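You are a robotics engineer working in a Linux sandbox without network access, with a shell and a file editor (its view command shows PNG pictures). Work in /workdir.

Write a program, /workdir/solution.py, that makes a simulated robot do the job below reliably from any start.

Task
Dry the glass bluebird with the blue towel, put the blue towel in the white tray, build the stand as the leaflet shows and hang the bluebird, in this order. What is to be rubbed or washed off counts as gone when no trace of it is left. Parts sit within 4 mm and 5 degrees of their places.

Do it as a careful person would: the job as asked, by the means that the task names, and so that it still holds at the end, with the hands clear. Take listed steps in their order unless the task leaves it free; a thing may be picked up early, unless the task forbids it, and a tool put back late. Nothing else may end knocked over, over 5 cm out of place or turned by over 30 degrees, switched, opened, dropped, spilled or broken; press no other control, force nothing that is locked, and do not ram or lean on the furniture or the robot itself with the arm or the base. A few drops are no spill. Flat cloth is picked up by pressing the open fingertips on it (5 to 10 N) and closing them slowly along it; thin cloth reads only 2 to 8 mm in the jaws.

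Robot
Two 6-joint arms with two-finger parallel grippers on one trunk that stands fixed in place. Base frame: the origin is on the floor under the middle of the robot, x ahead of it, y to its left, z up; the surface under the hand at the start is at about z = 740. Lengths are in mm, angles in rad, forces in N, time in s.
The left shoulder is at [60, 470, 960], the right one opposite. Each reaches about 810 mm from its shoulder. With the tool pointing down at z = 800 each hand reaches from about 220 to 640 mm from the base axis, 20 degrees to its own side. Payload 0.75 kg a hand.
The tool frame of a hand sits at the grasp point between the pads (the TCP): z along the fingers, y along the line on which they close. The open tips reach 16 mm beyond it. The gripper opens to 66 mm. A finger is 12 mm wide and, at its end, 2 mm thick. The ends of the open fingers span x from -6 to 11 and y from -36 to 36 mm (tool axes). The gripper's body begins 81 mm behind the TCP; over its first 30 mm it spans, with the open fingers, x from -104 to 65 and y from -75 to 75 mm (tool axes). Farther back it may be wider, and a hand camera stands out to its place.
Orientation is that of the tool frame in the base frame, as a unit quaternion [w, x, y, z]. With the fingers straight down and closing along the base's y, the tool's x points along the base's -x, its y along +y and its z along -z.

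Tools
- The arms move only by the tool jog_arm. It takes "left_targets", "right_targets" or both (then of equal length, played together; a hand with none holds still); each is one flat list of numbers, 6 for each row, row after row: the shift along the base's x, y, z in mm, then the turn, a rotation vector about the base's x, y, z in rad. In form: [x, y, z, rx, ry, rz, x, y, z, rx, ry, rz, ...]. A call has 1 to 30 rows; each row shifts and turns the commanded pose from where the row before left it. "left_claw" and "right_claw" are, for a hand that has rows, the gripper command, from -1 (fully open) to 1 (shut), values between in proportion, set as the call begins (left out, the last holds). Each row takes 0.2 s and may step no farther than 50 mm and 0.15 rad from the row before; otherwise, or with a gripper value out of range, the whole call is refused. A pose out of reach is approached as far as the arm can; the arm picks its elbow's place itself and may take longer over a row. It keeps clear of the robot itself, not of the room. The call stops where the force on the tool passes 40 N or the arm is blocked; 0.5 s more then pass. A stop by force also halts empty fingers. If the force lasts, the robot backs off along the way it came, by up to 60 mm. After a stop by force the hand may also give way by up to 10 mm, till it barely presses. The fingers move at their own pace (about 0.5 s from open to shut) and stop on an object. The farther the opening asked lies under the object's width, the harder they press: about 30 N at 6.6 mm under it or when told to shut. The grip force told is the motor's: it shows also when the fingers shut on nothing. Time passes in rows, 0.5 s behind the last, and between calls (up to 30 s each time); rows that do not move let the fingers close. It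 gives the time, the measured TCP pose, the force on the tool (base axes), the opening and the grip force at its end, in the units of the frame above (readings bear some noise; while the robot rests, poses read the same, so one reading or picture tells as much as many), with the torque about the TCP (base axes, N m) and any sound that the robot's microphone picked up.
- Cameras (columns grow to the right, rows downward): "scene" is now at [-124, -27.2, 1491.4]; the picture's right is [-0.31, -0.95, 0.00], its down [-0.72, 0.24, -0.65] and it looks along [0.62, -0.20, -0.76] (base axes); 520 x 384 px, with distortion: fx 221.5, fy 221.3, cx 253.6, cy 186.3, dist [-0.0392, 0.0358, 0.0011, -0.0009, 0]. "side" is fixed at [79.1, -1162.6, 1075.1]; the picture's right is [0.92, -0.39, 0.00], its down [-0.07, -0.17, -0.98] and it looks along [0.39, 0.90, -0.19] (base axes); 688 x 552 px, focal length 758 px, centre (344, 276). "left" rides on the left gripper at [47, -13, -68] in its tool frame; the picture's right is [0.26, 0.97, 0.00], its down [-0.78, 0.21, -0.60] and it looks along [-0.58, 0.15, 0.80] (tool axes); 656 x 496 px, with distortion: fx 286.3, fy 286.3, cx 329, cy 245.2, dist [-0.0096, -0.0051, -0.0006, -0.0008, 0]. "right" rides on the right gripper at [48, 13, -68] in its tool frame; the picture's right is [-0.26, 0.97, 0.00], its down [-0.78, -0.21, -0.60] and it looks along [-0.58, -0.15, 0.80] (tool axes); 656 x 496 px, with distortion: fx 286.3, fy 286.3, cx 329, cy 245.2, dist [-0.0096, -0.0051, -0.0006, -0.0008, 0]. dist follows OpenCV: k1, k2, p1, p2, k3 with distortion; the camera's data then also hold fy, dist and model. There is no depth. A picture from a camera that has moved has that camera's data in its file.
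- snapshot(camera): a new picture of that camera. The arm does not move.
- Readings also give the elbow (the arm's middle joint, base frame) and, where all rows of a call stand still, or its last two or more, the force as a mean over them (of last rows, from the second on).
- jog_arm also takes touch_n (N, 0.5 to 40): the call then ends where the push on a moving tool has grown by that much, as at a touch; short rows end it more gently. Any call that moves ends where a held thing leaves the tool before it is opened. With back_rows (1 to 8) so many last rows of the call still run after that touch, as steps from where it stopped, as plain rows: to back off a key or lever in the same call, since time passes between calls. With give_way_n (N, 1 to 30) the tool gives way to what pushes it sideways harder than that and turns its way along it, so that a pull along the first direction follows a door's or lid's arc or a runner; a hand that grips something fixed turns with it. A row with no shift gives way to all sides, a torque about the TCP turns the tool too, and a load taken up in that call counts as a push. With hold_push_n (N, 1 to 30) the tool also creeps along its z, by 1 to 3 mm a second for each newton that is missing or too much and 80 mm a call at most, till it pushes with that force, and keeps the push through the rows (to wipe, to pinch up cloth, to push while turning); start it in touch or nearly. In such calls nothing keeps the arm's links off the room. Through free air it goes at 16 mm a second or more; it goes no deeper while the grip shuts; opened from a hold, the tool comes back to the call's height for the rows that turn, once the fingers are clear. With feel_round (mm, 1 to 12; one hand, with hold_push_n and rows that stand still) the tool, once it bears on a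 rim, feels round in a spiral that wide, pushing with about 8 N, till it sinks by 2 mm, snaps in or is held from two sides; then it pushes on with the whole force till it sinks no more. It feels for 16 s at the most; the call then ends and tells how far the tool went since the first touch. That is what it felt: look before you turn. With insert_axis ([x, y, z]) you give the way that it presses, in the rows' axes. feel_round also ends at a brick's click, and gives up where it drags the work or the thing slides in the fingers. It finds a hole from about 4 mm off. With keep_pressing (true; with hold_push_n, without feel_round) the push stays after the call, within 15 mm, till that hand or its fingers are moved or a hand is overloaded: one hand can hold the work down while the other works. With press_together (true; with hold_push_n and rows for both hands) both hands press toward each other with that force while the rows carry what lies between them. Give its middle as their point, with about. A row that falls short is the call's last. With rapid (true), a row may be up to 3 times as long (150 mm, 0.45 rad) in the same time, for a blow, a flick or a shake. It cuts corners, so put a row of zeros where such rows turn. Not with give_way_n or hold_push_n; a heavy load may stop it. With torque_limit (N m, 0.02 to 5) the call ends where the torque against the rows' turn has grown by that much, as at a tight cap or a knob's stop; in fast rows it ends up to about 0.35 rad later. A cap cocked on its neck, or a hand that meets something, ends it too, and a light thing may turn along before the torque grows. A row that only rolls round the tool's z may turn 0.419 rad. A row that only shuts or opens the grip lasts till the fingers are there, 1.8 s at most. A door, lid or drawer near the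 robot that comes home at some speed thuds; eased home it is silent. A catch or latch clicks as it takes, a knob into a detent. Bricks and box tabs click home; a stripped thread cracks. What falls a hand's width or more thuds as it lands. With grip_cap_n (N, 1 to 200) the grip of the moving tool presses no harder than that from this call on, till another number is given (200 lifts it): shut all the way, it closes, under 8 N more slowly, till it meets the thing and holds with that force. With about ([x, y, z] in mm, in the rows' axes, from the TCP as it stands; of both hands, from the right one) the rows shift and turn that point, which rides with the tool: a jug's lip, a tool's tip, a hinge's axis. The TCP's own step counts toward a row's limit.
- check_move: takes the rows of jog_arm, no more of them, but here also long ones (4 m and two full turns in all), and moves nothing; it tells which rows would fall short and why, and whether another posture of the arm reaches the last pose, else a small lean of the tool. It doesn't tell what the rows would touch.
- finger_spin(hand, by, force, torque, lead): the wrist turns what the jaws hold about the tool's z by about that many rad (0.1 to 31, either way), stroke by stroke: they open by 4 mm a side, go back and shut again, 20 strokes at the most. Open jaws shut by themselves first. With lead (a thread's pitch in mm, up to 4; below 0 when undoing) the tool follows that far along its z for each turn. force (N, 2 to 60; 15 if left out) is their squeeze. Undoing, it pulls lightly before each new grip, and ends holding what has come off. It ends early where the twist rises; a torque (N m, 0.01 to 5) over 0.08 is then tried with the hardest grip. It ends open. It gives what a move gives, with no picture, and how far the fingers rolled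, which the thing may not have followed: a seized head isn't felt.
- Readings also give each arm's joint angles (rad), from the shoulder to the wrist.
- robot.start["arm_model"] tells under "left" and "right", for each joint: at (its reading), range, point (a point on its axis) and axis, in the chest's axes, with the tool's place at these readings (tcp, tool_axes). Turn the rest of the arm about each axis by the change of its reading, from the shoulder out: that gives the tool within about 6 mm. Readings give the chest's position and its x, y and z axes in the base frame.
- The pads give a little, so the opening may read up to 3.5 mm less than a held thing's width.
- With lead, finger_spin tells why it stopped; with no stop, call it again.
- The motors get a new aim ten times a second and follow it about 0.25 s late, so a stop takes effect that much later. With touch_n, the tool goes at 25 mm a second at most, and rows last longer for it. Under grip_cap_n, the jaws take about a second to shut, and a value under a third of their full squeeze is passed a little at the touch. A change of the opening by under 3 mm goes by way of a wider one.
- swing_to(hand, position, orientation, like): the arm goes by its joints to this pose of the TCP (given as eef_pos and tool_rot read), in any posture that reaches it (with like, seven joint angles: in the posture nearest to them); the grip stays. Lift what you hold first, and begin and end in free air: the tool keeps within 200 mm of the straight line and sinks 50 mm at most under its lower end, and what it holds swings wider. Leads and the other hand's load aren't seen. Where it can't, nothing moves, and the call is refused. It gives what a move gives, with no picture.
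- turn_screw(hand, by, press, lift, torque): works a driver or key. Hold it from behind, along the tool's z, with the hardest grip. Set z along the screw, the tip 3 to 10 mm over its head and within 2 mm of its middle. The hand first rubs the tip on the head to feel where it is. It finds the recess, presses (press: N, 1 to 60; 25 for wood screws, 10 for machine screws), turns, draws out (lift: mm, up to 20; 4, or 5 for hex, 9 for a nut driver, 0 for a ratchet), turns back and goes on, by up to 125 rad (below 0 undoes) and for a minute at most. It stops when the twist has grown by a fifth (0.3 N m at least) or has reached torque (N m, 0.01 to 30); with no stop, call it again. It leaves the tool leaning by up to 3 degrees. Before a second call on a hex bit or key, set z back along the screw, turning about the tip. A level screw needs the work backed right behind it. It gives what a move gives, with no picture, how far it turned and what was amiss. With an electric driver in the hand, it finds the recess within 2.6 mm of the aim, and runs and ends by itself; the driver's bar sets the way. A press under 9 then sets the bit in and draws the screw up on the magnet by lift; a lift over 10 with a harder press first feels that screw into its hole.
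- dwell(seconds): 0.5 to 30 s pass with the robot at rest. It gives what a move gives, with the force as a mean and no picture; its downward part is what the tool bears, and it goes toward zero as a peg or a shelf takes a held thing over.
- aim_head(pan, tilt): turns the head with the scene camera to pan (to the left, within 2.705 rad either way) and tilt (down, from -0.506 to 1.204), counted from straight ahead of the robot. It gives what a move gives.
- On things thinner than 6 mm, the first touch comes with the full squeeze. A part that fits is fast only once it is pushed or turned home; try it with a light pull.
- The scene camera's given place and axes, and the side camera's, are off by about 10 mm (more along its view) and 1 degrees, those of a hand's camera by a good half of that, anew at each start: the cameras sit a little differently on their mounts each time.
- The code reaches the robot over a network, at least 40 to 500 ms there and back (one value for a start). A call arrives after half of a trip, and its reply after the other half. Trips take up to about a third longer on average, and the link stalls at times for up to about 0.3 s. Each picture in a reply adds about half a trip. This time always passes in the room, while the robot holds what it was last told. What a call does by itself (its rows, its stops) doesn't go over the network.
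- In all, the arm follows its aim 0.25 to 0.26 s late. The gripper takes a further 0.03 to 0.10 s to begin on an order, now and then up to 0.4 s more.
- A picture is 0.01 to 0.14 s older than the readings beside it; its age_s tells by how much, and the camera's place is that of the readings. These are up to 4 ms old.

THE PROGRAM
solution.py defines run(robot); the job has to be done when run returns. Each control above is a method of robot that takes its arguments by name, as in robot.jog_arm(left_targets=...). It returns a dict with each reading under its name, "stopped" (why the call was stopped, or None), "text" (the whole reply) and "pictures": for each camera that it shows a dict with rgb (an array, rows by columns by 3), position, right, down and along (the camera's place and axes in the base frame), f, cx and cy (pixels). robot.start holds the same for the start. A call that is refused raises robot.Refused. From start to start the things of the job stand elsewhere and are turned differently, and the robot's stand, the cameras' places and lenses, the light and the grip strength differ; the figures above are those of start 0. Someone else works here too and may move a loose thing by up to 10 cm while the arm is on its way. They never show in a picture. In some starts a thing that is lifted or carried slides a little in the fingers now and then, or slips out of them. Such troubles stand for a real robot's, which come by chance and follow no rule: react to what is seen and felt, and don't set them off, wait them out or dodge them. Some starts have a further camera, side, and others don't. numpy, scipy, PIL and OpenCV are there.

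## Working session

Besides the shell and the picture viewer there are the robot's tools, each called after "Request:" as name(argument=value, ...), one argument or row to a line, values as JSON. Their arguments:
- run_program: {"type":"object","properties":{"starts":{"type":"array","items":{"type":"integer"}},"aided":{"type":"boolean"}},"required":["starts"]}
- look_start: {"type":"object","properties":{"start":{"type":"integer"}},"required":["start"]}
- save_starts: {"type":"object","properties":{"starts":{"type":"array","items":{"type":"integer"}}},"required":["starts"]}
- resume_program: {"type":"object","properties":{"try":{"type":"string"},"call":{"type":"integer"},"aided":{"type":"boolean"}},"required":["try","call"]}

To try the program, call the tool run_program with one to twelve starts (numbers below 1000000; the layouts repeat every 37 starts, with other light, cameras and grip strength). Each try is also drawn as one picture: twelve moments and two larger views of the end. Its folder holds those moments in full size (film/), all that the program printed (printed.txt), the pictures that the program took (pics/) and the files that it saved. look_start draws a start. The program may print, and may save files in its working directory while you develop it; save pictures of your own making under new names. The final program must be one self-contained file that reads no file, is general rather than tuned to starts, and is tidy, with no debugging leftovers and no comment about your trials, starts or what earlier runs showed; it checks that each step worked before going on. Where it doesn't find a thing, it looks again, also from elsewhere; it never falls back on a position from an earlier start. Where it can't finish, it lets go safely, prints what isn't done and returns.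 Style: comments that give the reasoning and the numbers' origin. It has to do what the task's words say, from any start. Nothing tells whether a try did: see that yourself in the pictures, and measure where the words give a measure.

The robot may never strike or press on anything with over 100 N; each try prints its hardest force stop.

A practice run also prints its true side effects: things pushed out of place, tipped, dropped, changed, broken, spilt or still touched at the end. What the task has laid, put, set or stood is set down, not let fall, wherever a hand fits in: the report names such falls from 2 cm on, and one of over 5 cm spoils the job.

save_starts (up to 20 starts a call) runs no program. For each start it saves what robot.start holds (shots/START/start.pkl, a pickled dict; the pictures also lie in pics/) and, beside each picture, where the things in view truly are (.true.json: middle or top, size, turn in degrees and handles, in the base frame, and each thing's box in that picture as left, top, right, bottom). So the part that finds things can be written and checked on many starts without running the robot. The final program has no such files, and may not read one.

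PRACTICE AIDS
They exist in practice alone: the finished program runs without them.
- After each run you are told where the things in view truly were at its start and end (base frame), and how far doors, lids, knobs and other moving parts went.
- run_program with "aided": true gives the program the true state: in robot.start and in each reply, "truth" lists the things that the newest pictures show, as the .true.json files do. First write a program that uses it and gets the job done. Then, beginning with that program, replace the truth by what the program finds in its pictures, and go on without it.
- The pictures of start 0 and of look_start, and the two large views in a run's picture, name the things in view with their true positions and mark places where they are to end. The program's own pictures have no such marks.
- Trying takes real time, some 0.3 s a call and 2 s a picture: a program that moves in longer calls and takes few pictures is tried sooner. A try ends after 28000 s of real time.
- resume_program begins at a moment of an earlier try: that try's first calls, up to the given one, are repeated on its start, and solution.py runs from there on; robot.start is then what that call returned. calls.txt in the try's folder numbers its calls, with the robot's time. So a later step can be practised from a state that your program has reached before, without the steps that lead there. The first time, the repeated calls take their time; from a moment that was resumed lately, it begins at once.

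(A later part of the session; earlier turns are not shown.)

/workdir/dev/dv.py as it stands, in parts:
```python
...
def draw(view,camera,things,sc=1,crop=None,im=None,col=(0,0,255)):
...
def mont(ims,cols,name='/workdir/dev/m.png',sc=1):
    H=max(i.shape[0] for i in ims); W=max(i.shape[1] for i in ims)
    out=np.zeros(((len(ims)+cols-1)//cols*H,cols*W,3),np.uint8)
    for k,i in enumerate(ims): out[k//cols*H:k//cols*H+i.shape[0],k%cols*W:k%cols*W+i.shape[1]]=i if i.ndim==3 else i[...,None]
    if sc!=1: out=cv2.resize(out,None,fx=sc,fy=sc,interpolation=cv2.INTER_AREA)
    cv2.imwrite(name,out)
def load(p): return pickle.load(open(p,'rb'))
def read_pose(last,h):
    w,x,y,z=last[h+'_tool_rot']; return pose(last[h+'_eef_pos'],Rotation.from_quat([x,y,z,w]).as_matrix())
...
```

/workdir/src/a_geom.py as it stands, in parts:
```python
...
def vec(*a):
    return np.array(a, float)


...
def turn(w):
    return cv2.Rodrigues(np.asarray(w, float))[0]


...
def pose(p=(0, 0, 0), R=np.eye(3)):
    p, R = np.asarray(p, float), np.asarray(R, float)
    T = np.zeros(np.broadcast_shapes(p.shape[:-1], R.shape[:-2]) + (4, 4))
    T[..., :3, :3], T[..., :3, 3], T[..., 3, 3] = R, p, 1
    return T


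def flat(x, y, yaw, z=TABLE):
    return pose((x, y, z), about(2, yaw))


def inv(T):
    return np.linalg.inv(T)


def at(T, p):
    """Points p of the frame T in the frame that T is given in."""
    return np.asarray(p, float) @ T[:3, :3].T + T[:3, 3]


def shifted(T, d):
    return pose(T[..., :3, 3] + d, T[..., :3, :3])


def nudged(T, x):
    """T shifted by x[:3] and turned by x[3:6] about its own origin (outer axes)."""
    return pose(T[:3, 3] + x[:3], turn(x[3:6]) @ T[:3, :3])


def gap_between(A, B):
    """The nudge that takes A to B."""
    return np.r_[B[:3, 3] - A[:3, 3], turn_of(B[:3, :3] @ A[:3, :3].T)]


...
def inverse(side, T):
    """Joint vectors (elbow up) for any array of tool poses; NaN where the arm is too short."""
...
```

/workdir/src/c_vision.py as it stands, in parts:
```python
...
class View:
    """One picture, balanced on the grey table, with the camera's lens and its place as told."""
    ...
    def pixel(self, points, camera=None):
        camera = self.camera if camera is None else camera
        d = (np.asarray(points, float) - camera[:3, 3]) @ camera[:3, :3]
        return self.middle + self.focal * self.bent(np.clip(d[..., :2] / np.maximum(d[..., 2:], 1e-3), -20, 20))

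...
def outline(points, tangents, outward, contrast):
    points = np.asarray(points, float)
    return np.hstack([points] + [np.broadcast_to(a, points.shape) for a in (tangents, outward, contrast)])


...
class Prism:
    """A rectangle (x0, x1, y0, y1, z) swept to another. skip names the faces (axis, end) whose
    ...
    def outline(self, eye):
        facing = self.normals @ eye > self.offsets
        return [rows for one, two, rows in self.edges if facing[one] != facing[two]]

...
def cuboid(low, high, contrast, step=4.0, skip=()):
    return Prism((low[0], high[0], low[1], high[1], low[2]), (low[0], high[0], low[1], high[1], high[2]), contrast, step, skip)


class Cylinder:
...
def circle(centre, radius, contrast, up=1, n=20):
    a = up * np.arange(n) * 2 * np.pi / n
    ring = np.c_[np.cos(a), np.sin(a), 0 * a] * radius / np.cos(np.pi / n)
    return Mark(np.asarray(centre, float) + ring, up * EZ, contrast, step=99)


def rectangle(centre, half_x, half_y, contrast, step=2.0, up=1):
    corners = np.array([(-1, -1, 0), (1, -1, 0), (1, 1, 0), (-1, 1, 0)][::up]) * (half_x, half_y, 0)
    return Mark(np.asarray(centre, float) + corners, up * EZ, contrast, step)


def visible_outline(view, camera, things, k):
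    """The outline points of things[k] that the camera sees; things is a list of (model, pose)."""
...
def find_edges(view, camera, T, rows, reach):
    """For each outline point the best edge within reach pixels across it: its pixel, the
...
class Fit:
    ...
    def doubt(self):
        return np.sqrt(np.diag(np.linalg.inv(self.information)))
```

View /workdir/dev/m.png

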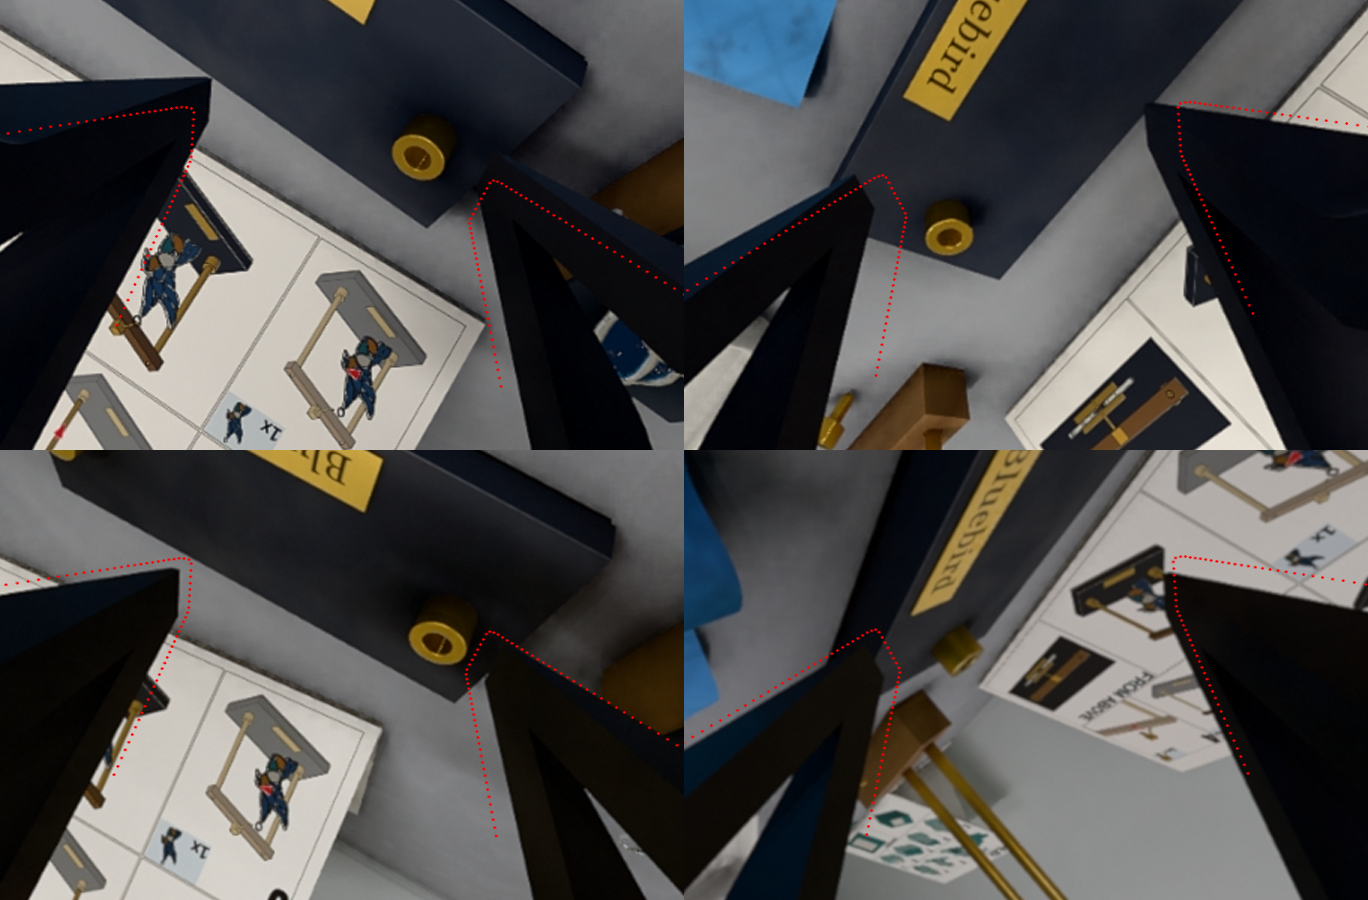

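```bash
cd /workdir; cat > dev/t.py <<'E'
exec(open('/workdir/dev/dv.py').read())
def finger(d,s):
    w0,t0,w1,t1,xc,y0=d
    y=lambda t:(y0,t) if s>0 else (-t,-y0)
    return [Prism((xc-w1,xc+w1,*y(t1),-20),(-w0,w0,*y(t0),16),DARK,step=1.0,skip=[(2,0)])]
S=[]
for r in ('007_start12','007_start33'):
    L=load(f'runs/{r}/log.pkl')
    for h in ('left','right'):
        es=[e for e in L if e['name']=='fing' and e['cam']==h][1:3]+[e for e in L if e['name']=='cal' and e['cam']==h][::5]
        vs=[(View(e['pic']),round(e['last'][h+'_finger_gap']),inv(read_pose(e['last'],h))) for e in es]
        cams=np.array([B@v.told for v,g,B in vs]); print(cams[:,:3,3].mean(0),cams[:,:3,3].std(0))
        S.append((vs,pose(cams[:,:3,3].mean(0),Rotation.from_matrix(cams[:,:3,:3]).mean().as_matrix())))
def scene(x):
    F={k:finger(x[:6],k) for k in (-1,1)}
    return [(v,nudged(c,x[6+6*i:12+6*i]),[(F[k],pose((0,k*g/2,0))) for k in (-1,1)]) for i,(vs,c) in enumerate(S) for v,g,B in vs]
x0=np.r_[6,2,13.2,16.4,0,0,np.zeros(24)]
f=Fit(scene,x0,np.r_[.01,.01,.01,.01,.01,.01,[5,5,5,.01,.01,.01]*4],reaches=(30,30,20,12,8))
x=f.x; print(x)
f=Fit(scene,x,np.r_[1,1,3,3,2,.01,[5,5,5,.01,.01,.01]*4],reaches=(6,4,3,2,2))
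x=f.x; print(x[:6],f.doubt()[:6],f.share,f.error); print(x[6:].reshape(4,6)*[1,1,1,57,57,57]); print(f.doubt()[6:].reshape(4,6)*[1,1,1,57,57,57])
sc=scene(x); n=len(sc)//4
mont([draw(*sc[i],sc=1.5,crop=(100,100,556,400)) for i in (0,n+1,2*n+3,3*n+4)],2)
pickle.dump([nudged(c,x[6+6*i:12+6*i]) for i,(vs,c) in enumerate(S)],open('dev/mounts.pkl','wb'))
E
time python3 dev/t.py
```

```text
[ 47.33 -12.19 -67.01] [0.4  0.32 0.15]
[ 47.14  11.88 -68.9 ] [0.55 0.56 0.25]
[ 47.78 -11.84 -67.32] [0.47 0.16 0.2 ]
[ 46.51  12.34 -68.07] [0.32 0.84 0.68]
[ 6.    2.   13.2  16.4   0.    0.   -6.37  1.8  -3.93  0.03  0.01  0.01 -3.47  3.64  3.65 -0.02  0.   -0.02 -5.01  2.09 12.33  0.01  0.02  0.02 -0.44  0.95  7.41 -0.02
  0.01 -0.02]
[ 6.   2.  13.2 16.4  0.   0. ] [1.   1.   3.   3.   2.   0.01] 0.6426304654442877 0.35455067091147874
[[-6.46  1.79 -3.81  1.54  0.57  0.39]
 [-3.47  3.64  3.96 -1.08  0.13 -0.87]
 [-5.09  2.13 12.38  0.85  0.99  0.97]
 [-0.48  0.64  7.49 -1.12  0.48 -1.03]]
[[0.09 0.22 0.1  0.12 0.07 0.06]
 [0.09 0.19 0.12 0.11 0.07 0.06]
 [0.06 0.15 0.08 0.09 0.06 0.06]
 [0.08 0.17 0.1  0.09 0.07 0.06]]
real	0m2.943s
user	0m3.862s
sys	0m0.283s
```

View /workdir/dev/m.png

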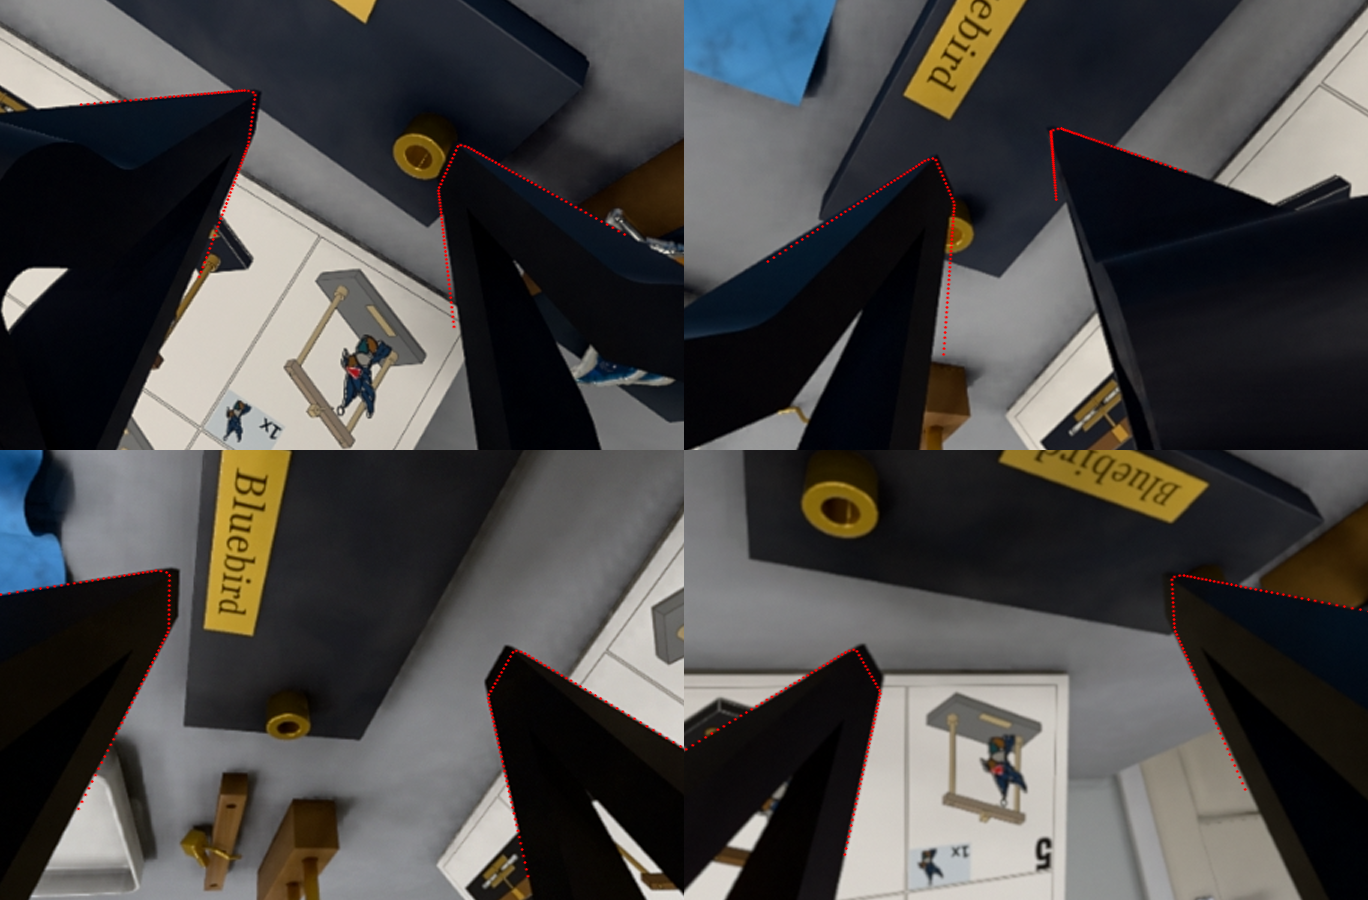

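```bash
cd /workdir; cat >> dev/dv.py <<'E'
from scipy.spatial import cKDTree
def dimfit(scene,x,spread,reaches,extra=None):
    "like Fit, but the model's own shape may depend on x"
    first=np.array(x,float); x=first.copy(); spread=np.asarray(spread,float)
    for reach in reaches:
        found=[]; S0=scene(x)
        for v,(view,camera,things) in enumerate(S0):
            for k,(m,T) in enumerate(things):
                rows=visible_outline(view,camera,things,k)
                if len(rows): found.append((v,k,rows[:,:3],at(inv(T),camera[:3,3]))+find_edges(view,camera,T,rows,reach))
        def misses(y,shape):
            s=scene(y); out=[]
            for v,k,pts,eye,e,n,_ in found:
                if shape:
                    allp=np.vstack([r for sh in s[v][2][k][0] for r in sh.outline(eye)])[:,:3]
                    pts=allp[cKDTree(allp).query(pts)[1]]
                out.append(((s[v][0].pixel(at(s[v][2][k][1],pts),s[v][1])-e)*n).sum(1))
            return np.concatenate(out)
        trust=np.clip(np.concatenate([f[6] for f in found])/0.04-0.25,0,1)
        steps=np.diag(np.minimum(spread,1.0)*1e-3); r=misses(x,False)
        J=np.array([(misses(x+d,i<dimfit.n)-r)/d.max() for i,d in enumerate(steps)]).T
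        J[np.abs(J)>5000]=0
        J[:,:dimfit.n][np.abs(J[:,:dimfit.n])>30]=0
        prior=lambda y: np.r_[(y-first)/spread,extra(y) if extra else []]
        p=prior(x); P=np.array([(prior(x+d)-p)/d.max() for d in steps]).T
        move=np.zeros(len(x))
        for scale in (1,.5,.3,.25,.25):
            w=trust/(1+((r+J@move)/(scale*reach))**2)**2/(0.5+.25*reach)**2
            I=J.T@(J*w[:,None])+P.T@P; move=-np.linalg.solve(I,J.T@(w*r)+P.T@p)
        x=x+move
    r=r+J@move; good=(trust>.3)&(abs(r)<1)
    print('dimfit share',good.mean(),'rms',np.sqrt((r[good]**2).mean()),'n',len(r))
    return x,np.sqrt(np.diag(np.linalg.inv(I)))
E
python3 - <<'E'
s=open('dev/t.py').read()
s=s.replace("w0,t0,w1,t1,xc,y0=d\n    y=lambda t:(y0,t) if s>0 else (-t,-y0)","w0,t0,w1,t1,xc,y0,y1=d\n    y=lambda a,t:(a,t) if s>0 else (-t,-a)").replace("*y(t1)","*y(y1,t1)").replace("*y(t0)","*y(y0,t0)")
s=s.replace("x[:6],k","x[:7],k").replace("x[6+6*i:12+6*i]","x[7+6*i:13+6*i]")
a=s.index('x0=np.r_'); b=s.index('sc=scene(x)')
s=s[:a]+'''x0=np.r_[6,2,13.2,16.4,0,0,2,np.zeros(24)]
f=Fit(scene,x0,np.r_[[.01]*7,[5,5,5,.01,.01,.01]*4],reaches=(30,30,20,12,8))
dimfit.n=7
ex=lambda y:(y[7:].reshape(4,6)/[8,8,8,.008,.008,.008]).ravel()
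x,sd=dimfit(scene,f.x,np.r_[1,1,3,3,2,2,2,[5,5,5,.05,.05,.05]*4],(8,6,4,3,3,2,2,2),ex)
print(x[:7],sd[:7]); print(x[7:].reshape(4,6)*[1,1,1,57,57,57]); print(sd[7:].reshape(4,6)*[1,1,1,57,57,57])
'''+s[b:]
open('dev/t.py','w').write(s)
E
time python3 dev/t.py
```

```text
[ 47.33 -12.19 -67.01] [0.4  0.32 0.15]
[ 47.14  11.88 -68.9 ] [0.55 0.56 0.25]
[ 47.78 -11.84 -67.32] [0.47 0.16 0.2 ]
[ 46.51  12.34 -68.07] [0.32 0.84 0.68]
dimfit share 0.9094460227272727 rms 0.18551527984054686 n 5632
[ 4.94  1.82 14.9  17.42 -2.67  0.03  3.48] [0.03 0.1  0.06 0.17 0.18 0.04 0.05]
[[-5.41 -1.37 -8.13  0.22  0.06 -0.29]
 [-2.82  7.68  0.05  0.5  -0.24  0.16]
 [-4.09 -1.03  8.76 -0.51  0.34  0.  ]
 [ 0.6   4.17  3.73  0.26 -0.17 -0.02]]
[[0.35 0.16 0.21 0.08 0.22 0.05]
 [0.33 0.17 0.23 0.09 0.22 0.05]
 [0.29 0.13 0.21 0.07 0.22 0.05]
 [0.31 0.16 0.24 0.09 0.22 0.06]]
real	0m2.891s
user	0m4.238s
sys	0m0.191s
```

View /workdir/dev/m.png

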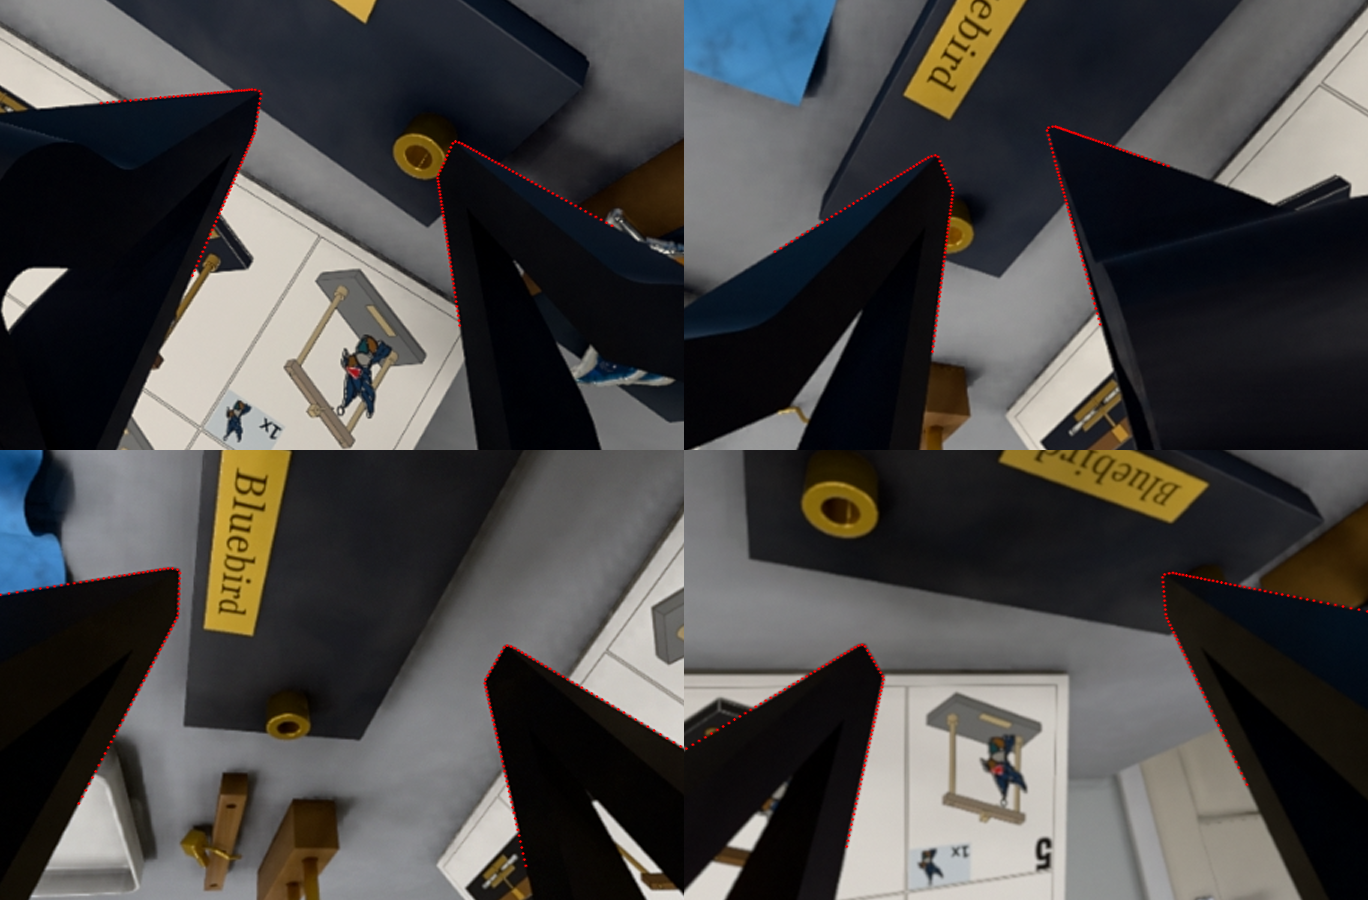

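```bash
cd /workdir; cat > src/d_models.py <<'E'

# ----------------------------------------------------------------------------------------------
# The things, measured in close pictures from the hands
# ----------------------------------------------------------------------------------------------
def finger_model(s):
    def across(a, b):
        return sorted((s * a, s * b))
    return [Prism((-15.1, 14.7, *across(3.5, 17.4), -20), (-2.45, 7.45, *across(0, 1.8), 16), DARK, 1.5, [(2, 0)])]


FINGERS = {s: finger_model(s) for s in (-1, 1)}
# The hump at a finger's root, as corners of its hull; it only serves to mask the picture.
FINGER_HUMP = np.array([(x, y, z) for x in (-21, 21) for y, z in ((3, -22), (20, -22), (33, -34), (37, -46), (30, -62), (3, -62))], float)


def fingers_at(opening):
    return [(FINGERS[s], pose((0, s * opening / 2, 0))) for s in (-1, 1)]


def finger_mask(view, mount, opening):
    mask = np.zeros((view.height, view.width), np.uint8)
    for s in (-1, 1):
        for corners in (FINGERS[s][0].corners, FINGER_HUMP * (1, s, 1)):
            hull = cv2.convexHull(view.pixel(corners + (0, s * opening / 2, 0), mount).astype(np.float32))
            cv2.fillConvexPoly(mask, np.round(hull).astype(np.int32), 1)
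    return cv2.dilate(mask, np.ones((7, 7), np.uint8)) > 0

E
cat > dev/t.py <<'E'
exec(open('/workdir/dev/dv.py').read())
def base(d):
    h,a,b,ro,ri,px,py,pw,hx,hy,top=d
    m=[cuboid((-hx,-hy,0),(hx,hy,h),DARK,5.03,[(2,0)]),rectangle((0,py,h+.3),px,pw,GLOW,3.03)]
    for s in (-1,1): m+=[Cylinder((s*a,b,h),(s*a,b,top),ro,None),circle((s*a,b,top),ro,GLOW),circle((s*a,b,top),ri,HOLE,n=12)]
    return m
d0=np.array([20,75,10,11,5.6,35,-30,10,100,45,34.])
M=load('dev/mounts.pkl'); S=[]
for i,(r,h) in enumerate([(r,h) for r in ('007_start12','007_start33') for h in ('left','right')]):
    L=load(f'runs/{r}/log.pkl'); t=[t for t in L[0]['truth'] if t['name']=='slate stand base'][0]
    B=flat(*t['centre'][:2],np.radians(t['yaw'])); mount=shifted(M[i],vec(2.5,0,0))
    for e in L:
        if e['cam']==h and e['name']!='fing':
            v=View(e['pic']); v.hidden=finger_mask(v,mount,66); v.camera=read_pose(e['last'],h)@mount
            S.append(dict(i=i,h=h,v=v,B=B,e=e,mount=mount))
ims=[]
m=base(d0)
for s in S[::12]:
    im=draw(s['v'],s['v'].camera,[(m,s['B'])]); im[s['v'].hidden]=im[s['v'].hidden]//2+np.uint8([0,60,0]); ims.append(im)
mont(ims,4,sc=.55)
E
time python3 dev/t.py
```

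```text
real	0m1.579s
user	0m1.110s
sys	0m0.671s
```

View /workdir/dev/m.png

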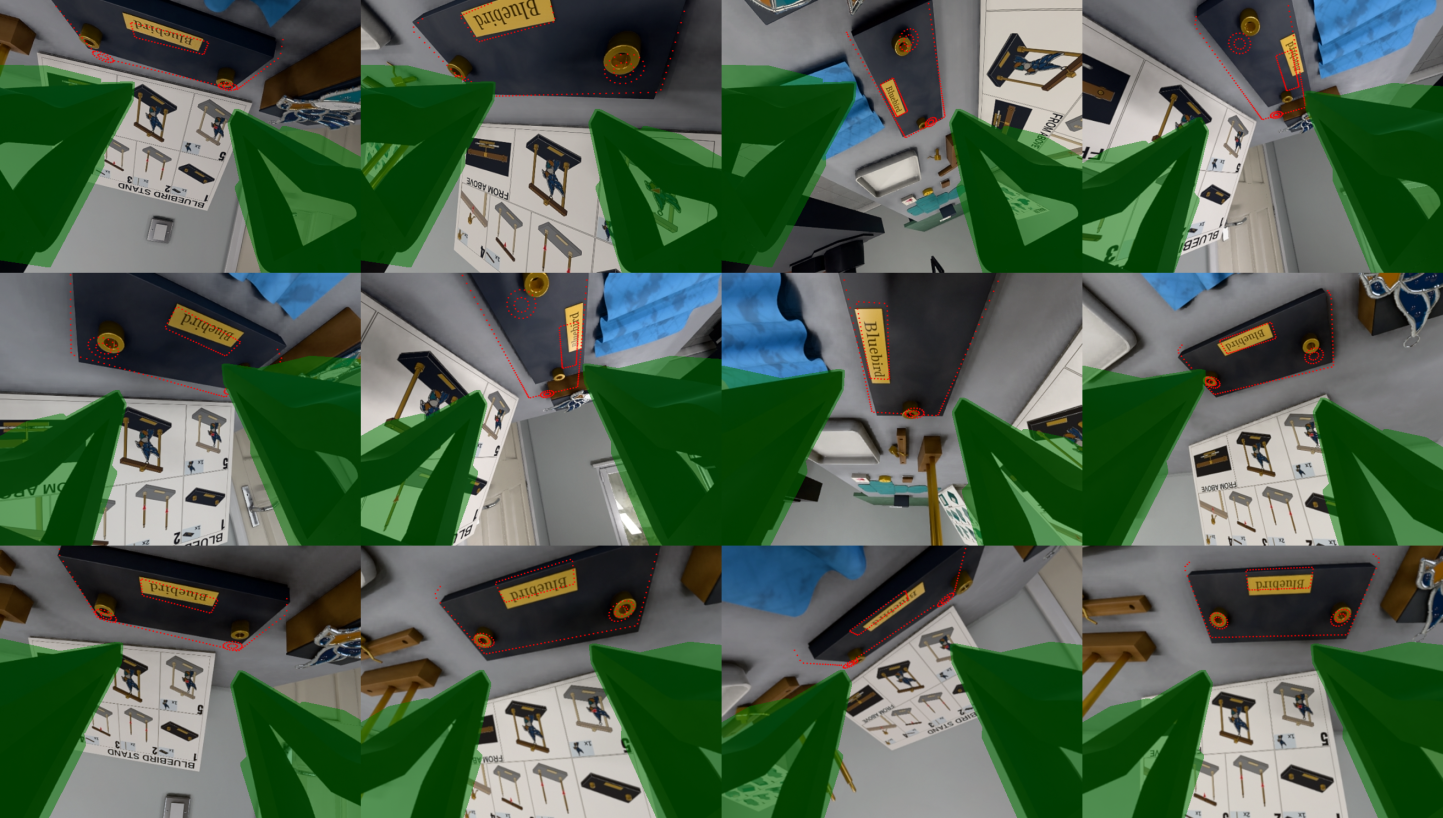

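```bash
cd /workdir; sed -i 's/for x in (-21, 21) for y, z in ((3, -22), (20, -22), (33, -34), (37, -46), (30, -62), (3, -62))/for x in (-19.5, 19.5) for y, z in ((4, -26), (19, -26), (29, -36), (33, -46), (28, -62), (4, -62))/' src/d_models.py; python3 - <<'E'
s=open('dev/t.py').read()
a=s.index('ims=[]')
s=s[:a]+'''
def fit_all(d,multi):
    m=base(d)
    for s in S:
        v=s['v']; best=None
        for w in ([(0,0),(.07,0),(-.07,0),(0,.07),(0,-.07)] if multi else [(0,0)]):
            c=v.camera@pose((0,0,0),turn(vec(w[0],w[1],0)))
            f=Fit(lambda x:[(v,nudged(c,x),[(m,s['B'])])],np.zeros(6),[6,6,6,.05,.05,.05],(25,20,12,8,5,3,2,2) if multi else (4,2,2))
            if best is None or f.matched>best[0].matched: best=(f,nudged(c,f.x))
        s['f'],v.camera=best
fit_all(d0,True); print(np.array([s['f'].share for s in S]))
d=d0
for it in range(2):
    G=sorted(S,key=lambda s:-s['f'].matched)[:24]
    def scene(x):
        m=base(x[:11]); return [(s['v'],nudged(s['v'].camera,x[11+6*i:17+6*i]),[(m,s['B'])]) for i,s in enumerate(G)]
    dimfit.n=11
    x,sd=dimfit(scene,np.r_[d,np.zeros(6*len(G))],np.r_[3,3,3,2,2,3,3,3,.01,1,1,[6,6,6,.05,.05,.05]*len(G)],(8,5,3,2))
    d=x[:11]; print(d,sd[:11])
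    for i,s in enumerate(G): s['v'].camera=nudged(s['v'].camera,x[11+6*i:17+6*i])
    fit_all(d,it==0); print(np.array([s['f'].share for s in S]))
pickle.dump([dict(i=s['i'],h=s['h'],last=s['e']['last'],cmd=s['e']['cmd'],name=s['e']['name'],B=s['B'],cam=s['v'].camera,told=s['v'].told,mount=s['mount'],share=s['f'].share,info=s['f'].information,n=s['f'].matched) for s in S],open('dev/cal.pkl','wb'))
mont([draw(s['v'],s['v'].camera,[(base(d),s['B'])],crop=(0,0,656,260)) for s in S[::23]],2)
'''
open('dev/t.py','w').write(s)
E
time python3 dev/t.py
```

```text
[0.55 0.72 0.56 0.54 0.66 0.57 0.57 0.72 0.52 0.5  0.51 0.5  0.52 0.69 0.5  0.53 0.5  0.5  0.59 0.59 0.59 0.51 0.61 0.53 0.62 0.53 0.56 0.54 0.55 0.69 0.49 0.47 0.52
 0.46 0.57 0.59 0.61 0.3  0.43 0.62 0.55 0.61 0.69 0.68 0.66 0.68 0.69 0.59 0.61 0.62 0.52 0.5  0.55 0.67 0.5  0.29 0.53 0.42 0.53 0.43 0.48 0.45 0.48 0.56 0.49 0.54
 0.58 0.51 0.66 0.62 0.54 0.53 0.63 0.61 0.62 0.7  0.55 0.51 0.54 0.46 0.5  0.64 0.5  0.51 0.48 0.5  0.55 0.57 0.57 0.6  0.62 0.61 0.62 0.62 0.58 0.59 0.55 0.66 0.55
 0.55 0.67 0.49 0.54 0.58 0.61 0.47 0.6  0.63 0.53 0.59 0.65 0.63 0.64 0.63 0.63 0.55 0.6  0.59 0.5  0.59 0.64 0.51 0.74 0.42 0.36 0.46 0.41 0.43 0.56 0.62 0.56 0.5
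 0.54 0.48 0.55 0.68]
dimfit share 0.702109880927512 rms 0.30317285855205905 n 4787
[ 20.79  73.5   10.09   8.59   3.67  35.64 -31.11   9.36 100.    45.17  33.49] [0.76 0.16 0.21 0.15 0.15 0.05 0.09 0.04 0.01 0.11 0.76]
[0.67 0.74 0.66 0.67 0.8  0.7  0.7  0.72 0.53 0.55 0.52 0.54 0.5  0.71 0.66 0.67 0.63 0.63 0.57 0.73 0.58 0.66 0.74 0.67 0.74 0.66 0.67 0.68 0.7  0.68 0.48 0.47 0.66
 0.58 0.72 0.74 0.7  0.5  0.42 0.56 0.56 0.72 0.72 0.73 0.72 0.75 0.73 0.72 0.8  0.81 0.71 0.67 0.63 0.78 0.62 0.26 0.46 0.43 0.56 0.37 0.64 0.66 0.68 0.7  0.69 0.72
 0.64 0.66 0.71 0.71 0.69 0.7  0.78 0.71 0.7  0.64 0.63 0.67 0.63 0.58 0.6  0.73 0.66 0.65 0.62 0.65 0.66 0.7  0.64 0.72 0.74 0.72 0.73 0.72 0.67 0.77 0.69 0.68 0.69
 0.6  0.71 0.65 0.71 0.7  0.71 0.61 0.63 0.7  0.7  0.71 0.66 0.61 0.59 0.61 0.62 0.71 0.83 0.81 0.69 0.64 0.72 0.69 0.66 0.61 0.57 0.61 0.56 0.62 0.67 0.79 0.71 0.63
 0.7  0.6  0.74 0.71]
dimfit share 0.7596076861489192 rms 0.2272972924989496 n 4996
[ 20.53  74.42  10.82   6.53   1.13  35.52 -31.09   9.23 100.    45.04  34.03] [0.76 0.12 0.18 0.14 0.14 0.06 0.06 0.02 0.01 0.07 0.76]
[0.74 0.73 0.69 0.72 0.83 0.75 0.7  0.74 0.68 0.64 0.67 0.6  0.63 0.76 0.68 0.71 0.67 0.68 0.64 0.73 0.66 0.72 0.77 0.73 0.8  0.71 0.71 0.75 0.76 0.73 0.47 0.54 0.7
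 0.66 0.75 0.8  0.77 0.46 0.42 0.75 0.57 0.76 0.7  0.72 0.71 0.71 0.74 0.76 0.82 0.83 0.72 0.68 0.63 0.85 0.69 0.25 0.49 0.4  0.66 0.38 0.69 0.71 0.71 0.73 0.69 0.74
 0.66 0.71 0.69 0.76 0.74 0.7  0.82 0.76 0.7  0.67 0.77 0.73 0.76 0.64 0.69 0.73 0.72 0.72 0.67 0.71 0.64 0.74 0.68 0.77 0.79 0.77 0.79 0.78 0.68 0.83 0.77 0.68 0.74
 0.67 0.72 0.72 0.74 0.75 0.78 0.63 0.6  0.57 0.74 0.75 0.6  0.63 0.61 0.62 0.63 0.75 0.84 0.84 0.72 0.68 0.62 0.73 0.67 0.66 0.6  0.63 0.55 0.66 0.69 0.83 0.75 0.65
 0.75 0.6  0.83 0.65]
real	0m34.927s
user	0m35.213s
sys	0m0.690s
```

View /workdir/dev/m.png

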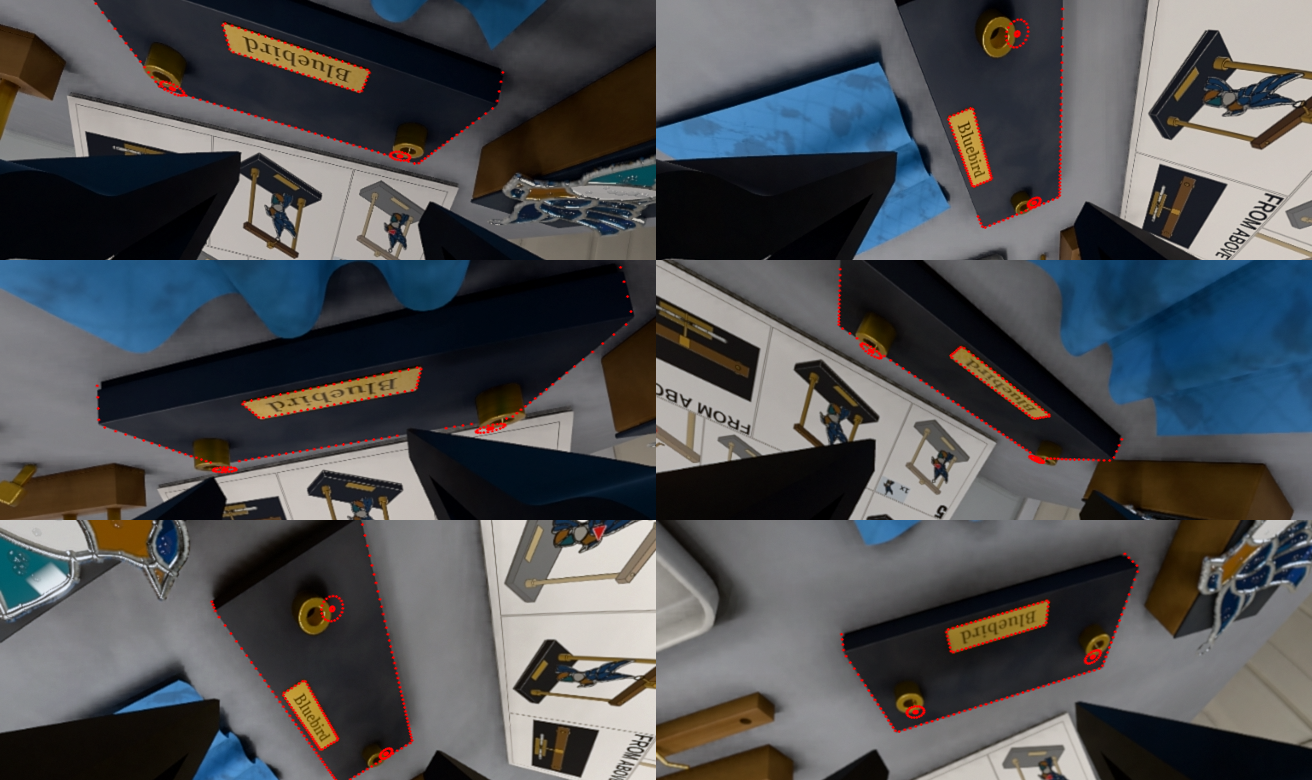

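```bash
cd /workdir; sed -i 's/d0=np.array(\[20,75,10,11,5.6,35,-30,10,100,45,34.\])/d0=np.array([20,75,0,10.5,5.6,35.5,-31.1,9.2,100,45,34.])/; s/np.r_\[3,3,3,2,2,3,3,3,.01,1,1,/np.r_[3,3,3,2,2,3,3,3,.01,1,.01,/' dev/t.py; cp dev/t.py dev/fitbase.py; python3 dev/t.py | grep -A1 dimfit; cat > dev/t2.py <<'E'
exec(open('/workdir/dev/dv.py').read())
C=load('dev/cal.pkl')
print(np.sort([c['share'] for c in C])[:20])
for c in C:
    if c['i'] in(0,) :
        h=c['h']; T=c['cam']@inv(c['mount']); Tr=read_pose(c['last'],h); q=inverse(h,Tr)
        d=gap_between(Tr,T)
        print(c['i'],c['name'],'%.2f'%c['share'],q,d[:3],np.degrees(d[3:]),np.round(1000*(inverse(h,T)-q)))
E
python3 dev/t2.py
```

```text
dimfit share 0.9713589274832419 rms 0.2625965987037017 n 4923
[ 20.55  75.49  -0.03   9.71   4.83  35.44 -31.01   9.27 100.    44.9   34.  ] [0.07 0.06 0.09 0.03 0.04 0.05 0.07 0.03 0.01 0.07 0.01]
--
dimfit share 0.9732360097323601 rms 0.25483347378211396 n 4932
[ 20.6   75.51   0.03   9.71   4.86  35.44 -31.     9.25 100.    44.91  34.  ] [0.08 0.06 0.09 0.03 0.04 0.05 0.06 0.02 0.01 0.06 0.01]
[0.49 0.49 0.5  0.51 0.56 0.62 0.63 0.7  0.71 0.71 0.72 0.72 0.73 0.75 0.77 0.77 0.77 0.78 0.78 0.79]
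0 cal 0.97 [-1.2   0.69  1.55  1.18  0.86 -1.93] [2.77 6.53 1.42] [-2.01  0.52  2.76] [  9. -10.  10. -12.   5. -44.]
0 cal 0.96 [-1.34  0.93  1.1   1.01  1.26 -2.25] [1.12 4.87 0.76] [-1.78  0.44  2.97] [  7.  -4.  -3. -22.  17. -38.]
0 cal 0.87 [-0.38  0.56  1.85 -1.42  0.84  1.82] [3.79 1.95 5.14] [-2.14  2.    1.26] [ 17.   5.  -7. -21.  34. -22.]
0 cal 0.92 [-0.57  0.5   1.88 -1.49  0.58  1.41] [2.89 0.82 5.46] [-2.33  2.03  1.47] [ 15.  -1.  -1. -33.  32. -14.]
0 cal 0.93 [-0.76  0.92  0.89 -0.29  1.12  1.12] [0.93 3.75 3.15] [-0.95  2.91  1.89] [ 19.   3. -12. -43.  32. -15.]
0 cal 0.94 [-0.85  0.88  0.92  0.01  1.12  0.63] [0.6  4.61 2.29] [-0.98  2.1   2.27] [ 17.  -7.   5. -37.  14. -15.]
0 cal 0.90 [-0.6   0.31  2.17 -1.8   0.44  2.1 ] [3.71 0.57 3.71] [-2.84  1.57  1.41] [ 20.   5.   1. -39.  43.   0.]
0 cal 0.88 [-1.31  1.05  1.    1.07  1.33 -2.53] [2.05 4.43 0.47] [-1.92  0.09  3.03] [  8.   3. -14. -22.  21. -36.]
0 cal 0.87 [-0.79  0.71  1.45 -0.15  0.42 -0.11] [0.63 3.01 0.46] [-1.48  2.4   2.14] [ 13.  -3.   2. -62.  13.  10.]
0 rev 0.78 [-0.77  0.7   1.43 -0.1   0.46 -0.07] [1.2  3.66 0.53] [-1.41  2.23  2.11] [ 15.  -3.   1. -57.  14.   8.]
0 rev 0.85 [-0.79  0.7   1.44 -0.17  0.42 -0.08] [0.87 3.04 0.68] [-1.44  2.32  2.14] [ 13.  -3.   1. -57.  13.   6.]
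0 rev 0.77 [-0.77  0.7   1.42 -0.11  0.47 -0.05] [1.2  3.85 0.59] [-1.38  2.27  2.07] [ 15.  -3.   1. -56.  15.   8.]
0 rev 0.87 [-0.8   0.71  1.44 -0.15  0.42 -0.1 ] [0.53 3.45 0.35] [-1.53  2.35  2.09] [ 14.  -4.   5. -64.  10.  13.]
0 cal 0.97 [-1.18  0.53  1.94  1.72  0.59 -2.76] [6.52 5.7  2.94] [-2.5   0.43  2.91] [ 13.  -6.   7.  10.  11. -65.]
0 cal 0.90 [-0.71  0.56  1.7  -0.95  0.33  1.43] [0.99 1.29 2.65] [-1.95  2.46  1.62] [ 14.  -2.  -0. -57.  26.   7.]
0 cal 0.97 [-0.93  0.51  1.63  0.19  0.52 -0.04] [ 0.83  5.55 -0.  ] [-1.03  1.68  2.62] [ 13.  -9.  12. -31.   1. -18.]
0 cal 0.90 [-0.92  0.61  1.2   0.09  1.08 -0.33] [-1.29  4.94  2.21] [-0.92  1.98  2.42] [ 14. -12.  11. -33.  12. -20.]
0 cal 0.91 [-0.92  0.45  1.63  0.16  0.6  -1.03] [-0.11  4.59  0.91] [-1.02  1.98  2.54] [ 12.  -8.   6. -37.  11. -14.]
0 cal 0.77 [-0.51  0.56  1.52 -0.78  0.88  1.82] [ 6.41 -0.29 -1.56] [-2.46  5.29  2.  ] [ 28.  46. -54. -54.  72. -34.]
0 cal 0.91 [-0.6   0.64  1.45 -0.77  0.68  1.27] [2.51 2.45 3.15] [-1.71  3.11  1.48] [ 20.   7. -16. -38.  42. -17.]
0 cal 0.78 [-0.71  0.85  0.94 -0.35  1.19  1.  ] [1.83 4.29 0.27] [-1.76  3.44  1.92] [ 26.   9.  -7. -61.  25.  -4.]
0 cal 0.96 [-0.81  0.46  1.58 -0.12  0.64  1.42] [1.97 4.91 1.34] [-1.26  2.42  2.27] [ 21.  -4.  -0. -51.  18.   2.]
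0 rev 0.96 [-0.79  0.46  1.57 -0.07  0.68  1.47] [2.04 5.12 1.03] [-1.23  2.26  2.33] [ 21.  -3.  -1. -47.  17.  -1.]
0 rev 0.97 [-0.81  0.45  1.59 -0.11  0.64  1.42] [1.85 4.92 1.5 ] [-1.22  2.51  2.24] [ 21.  -4.  -2. -52.  21.   3.]
0 rev 0.96 [-0.78  0.45  1.58 -0.08  0.68  1.47] [2.17 4.76 1.17] [-1.23  2.48  2.39] [ 21.  -1.  -5. -50.  23.  -0.]
0 rev 0.95 [-0.81  0.45  1.59 -0.13  0.63  1.43] [2.   5.05 1.75] [-1.2   2.45  2.25] [ 21.  -4.  -1. -50.  21.   2.]
0 cal 0.91 [-0.71  0.54  1.88 -1.87  0.34  1.78] [ 3.02 -0.36  4.91] [-2.84  1.81  1.35] [ 14.   0.   0. -36.  38. -10.]
0 cal 0.96 [-1.    0.6   1.62  0.52  0.37 -1.46] [2.53 4.76 0.73] [-1.08  1.65  2.88] [ 10.  -6.   3. -30.   8. -23.]
0 cal 0.99 [-1.17  0.69  1.39  0.87  0.88 -1.62] [1.6  5.98 1.01] [-1.6   0.94  2.95] [  9. -10.   8. -21.   7. -36.]
0 cal 0.89 [-1.2   0.63  1.97  1.92  0.78 -1.27] [7.41 6.81 3.32] [-2.8  -0.19  2.41] [ 16.  -4.  10.  19.  19. -69.]
0 cal 0.62 [-0.58  1.01  0.88 -0.8   1.23  1.64] [ 3.26  2.79 -3.15] [-3.86  6.64  3.08] [  34.   42.  -18. -114.   39.  -17.]
0 cal 0.92 [-0.75  0.84  0.94 -0.2   1.17 -0.39] [-0.38  3.05  3.71] [-0.96  2.45  1.88] [ 16.  -2.  -7. -38.  26. -15.]
0 cal 0.95 [-0.83  0.76  0.99 -0.05  1.16  0.45] [-0.03  4.76  2.75] [-0.74  2.25  2.09] [ 16.  -5.  -0. -35.  22. -15.]
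0 cal 0.92 [-0.87  0.58  1.62  0.22  0.41 -1.18] [1.1  4.21 0.13] [-1.23  1.86  2.52] [ 12.  -5.   5. -46.   5.  -5.]
```

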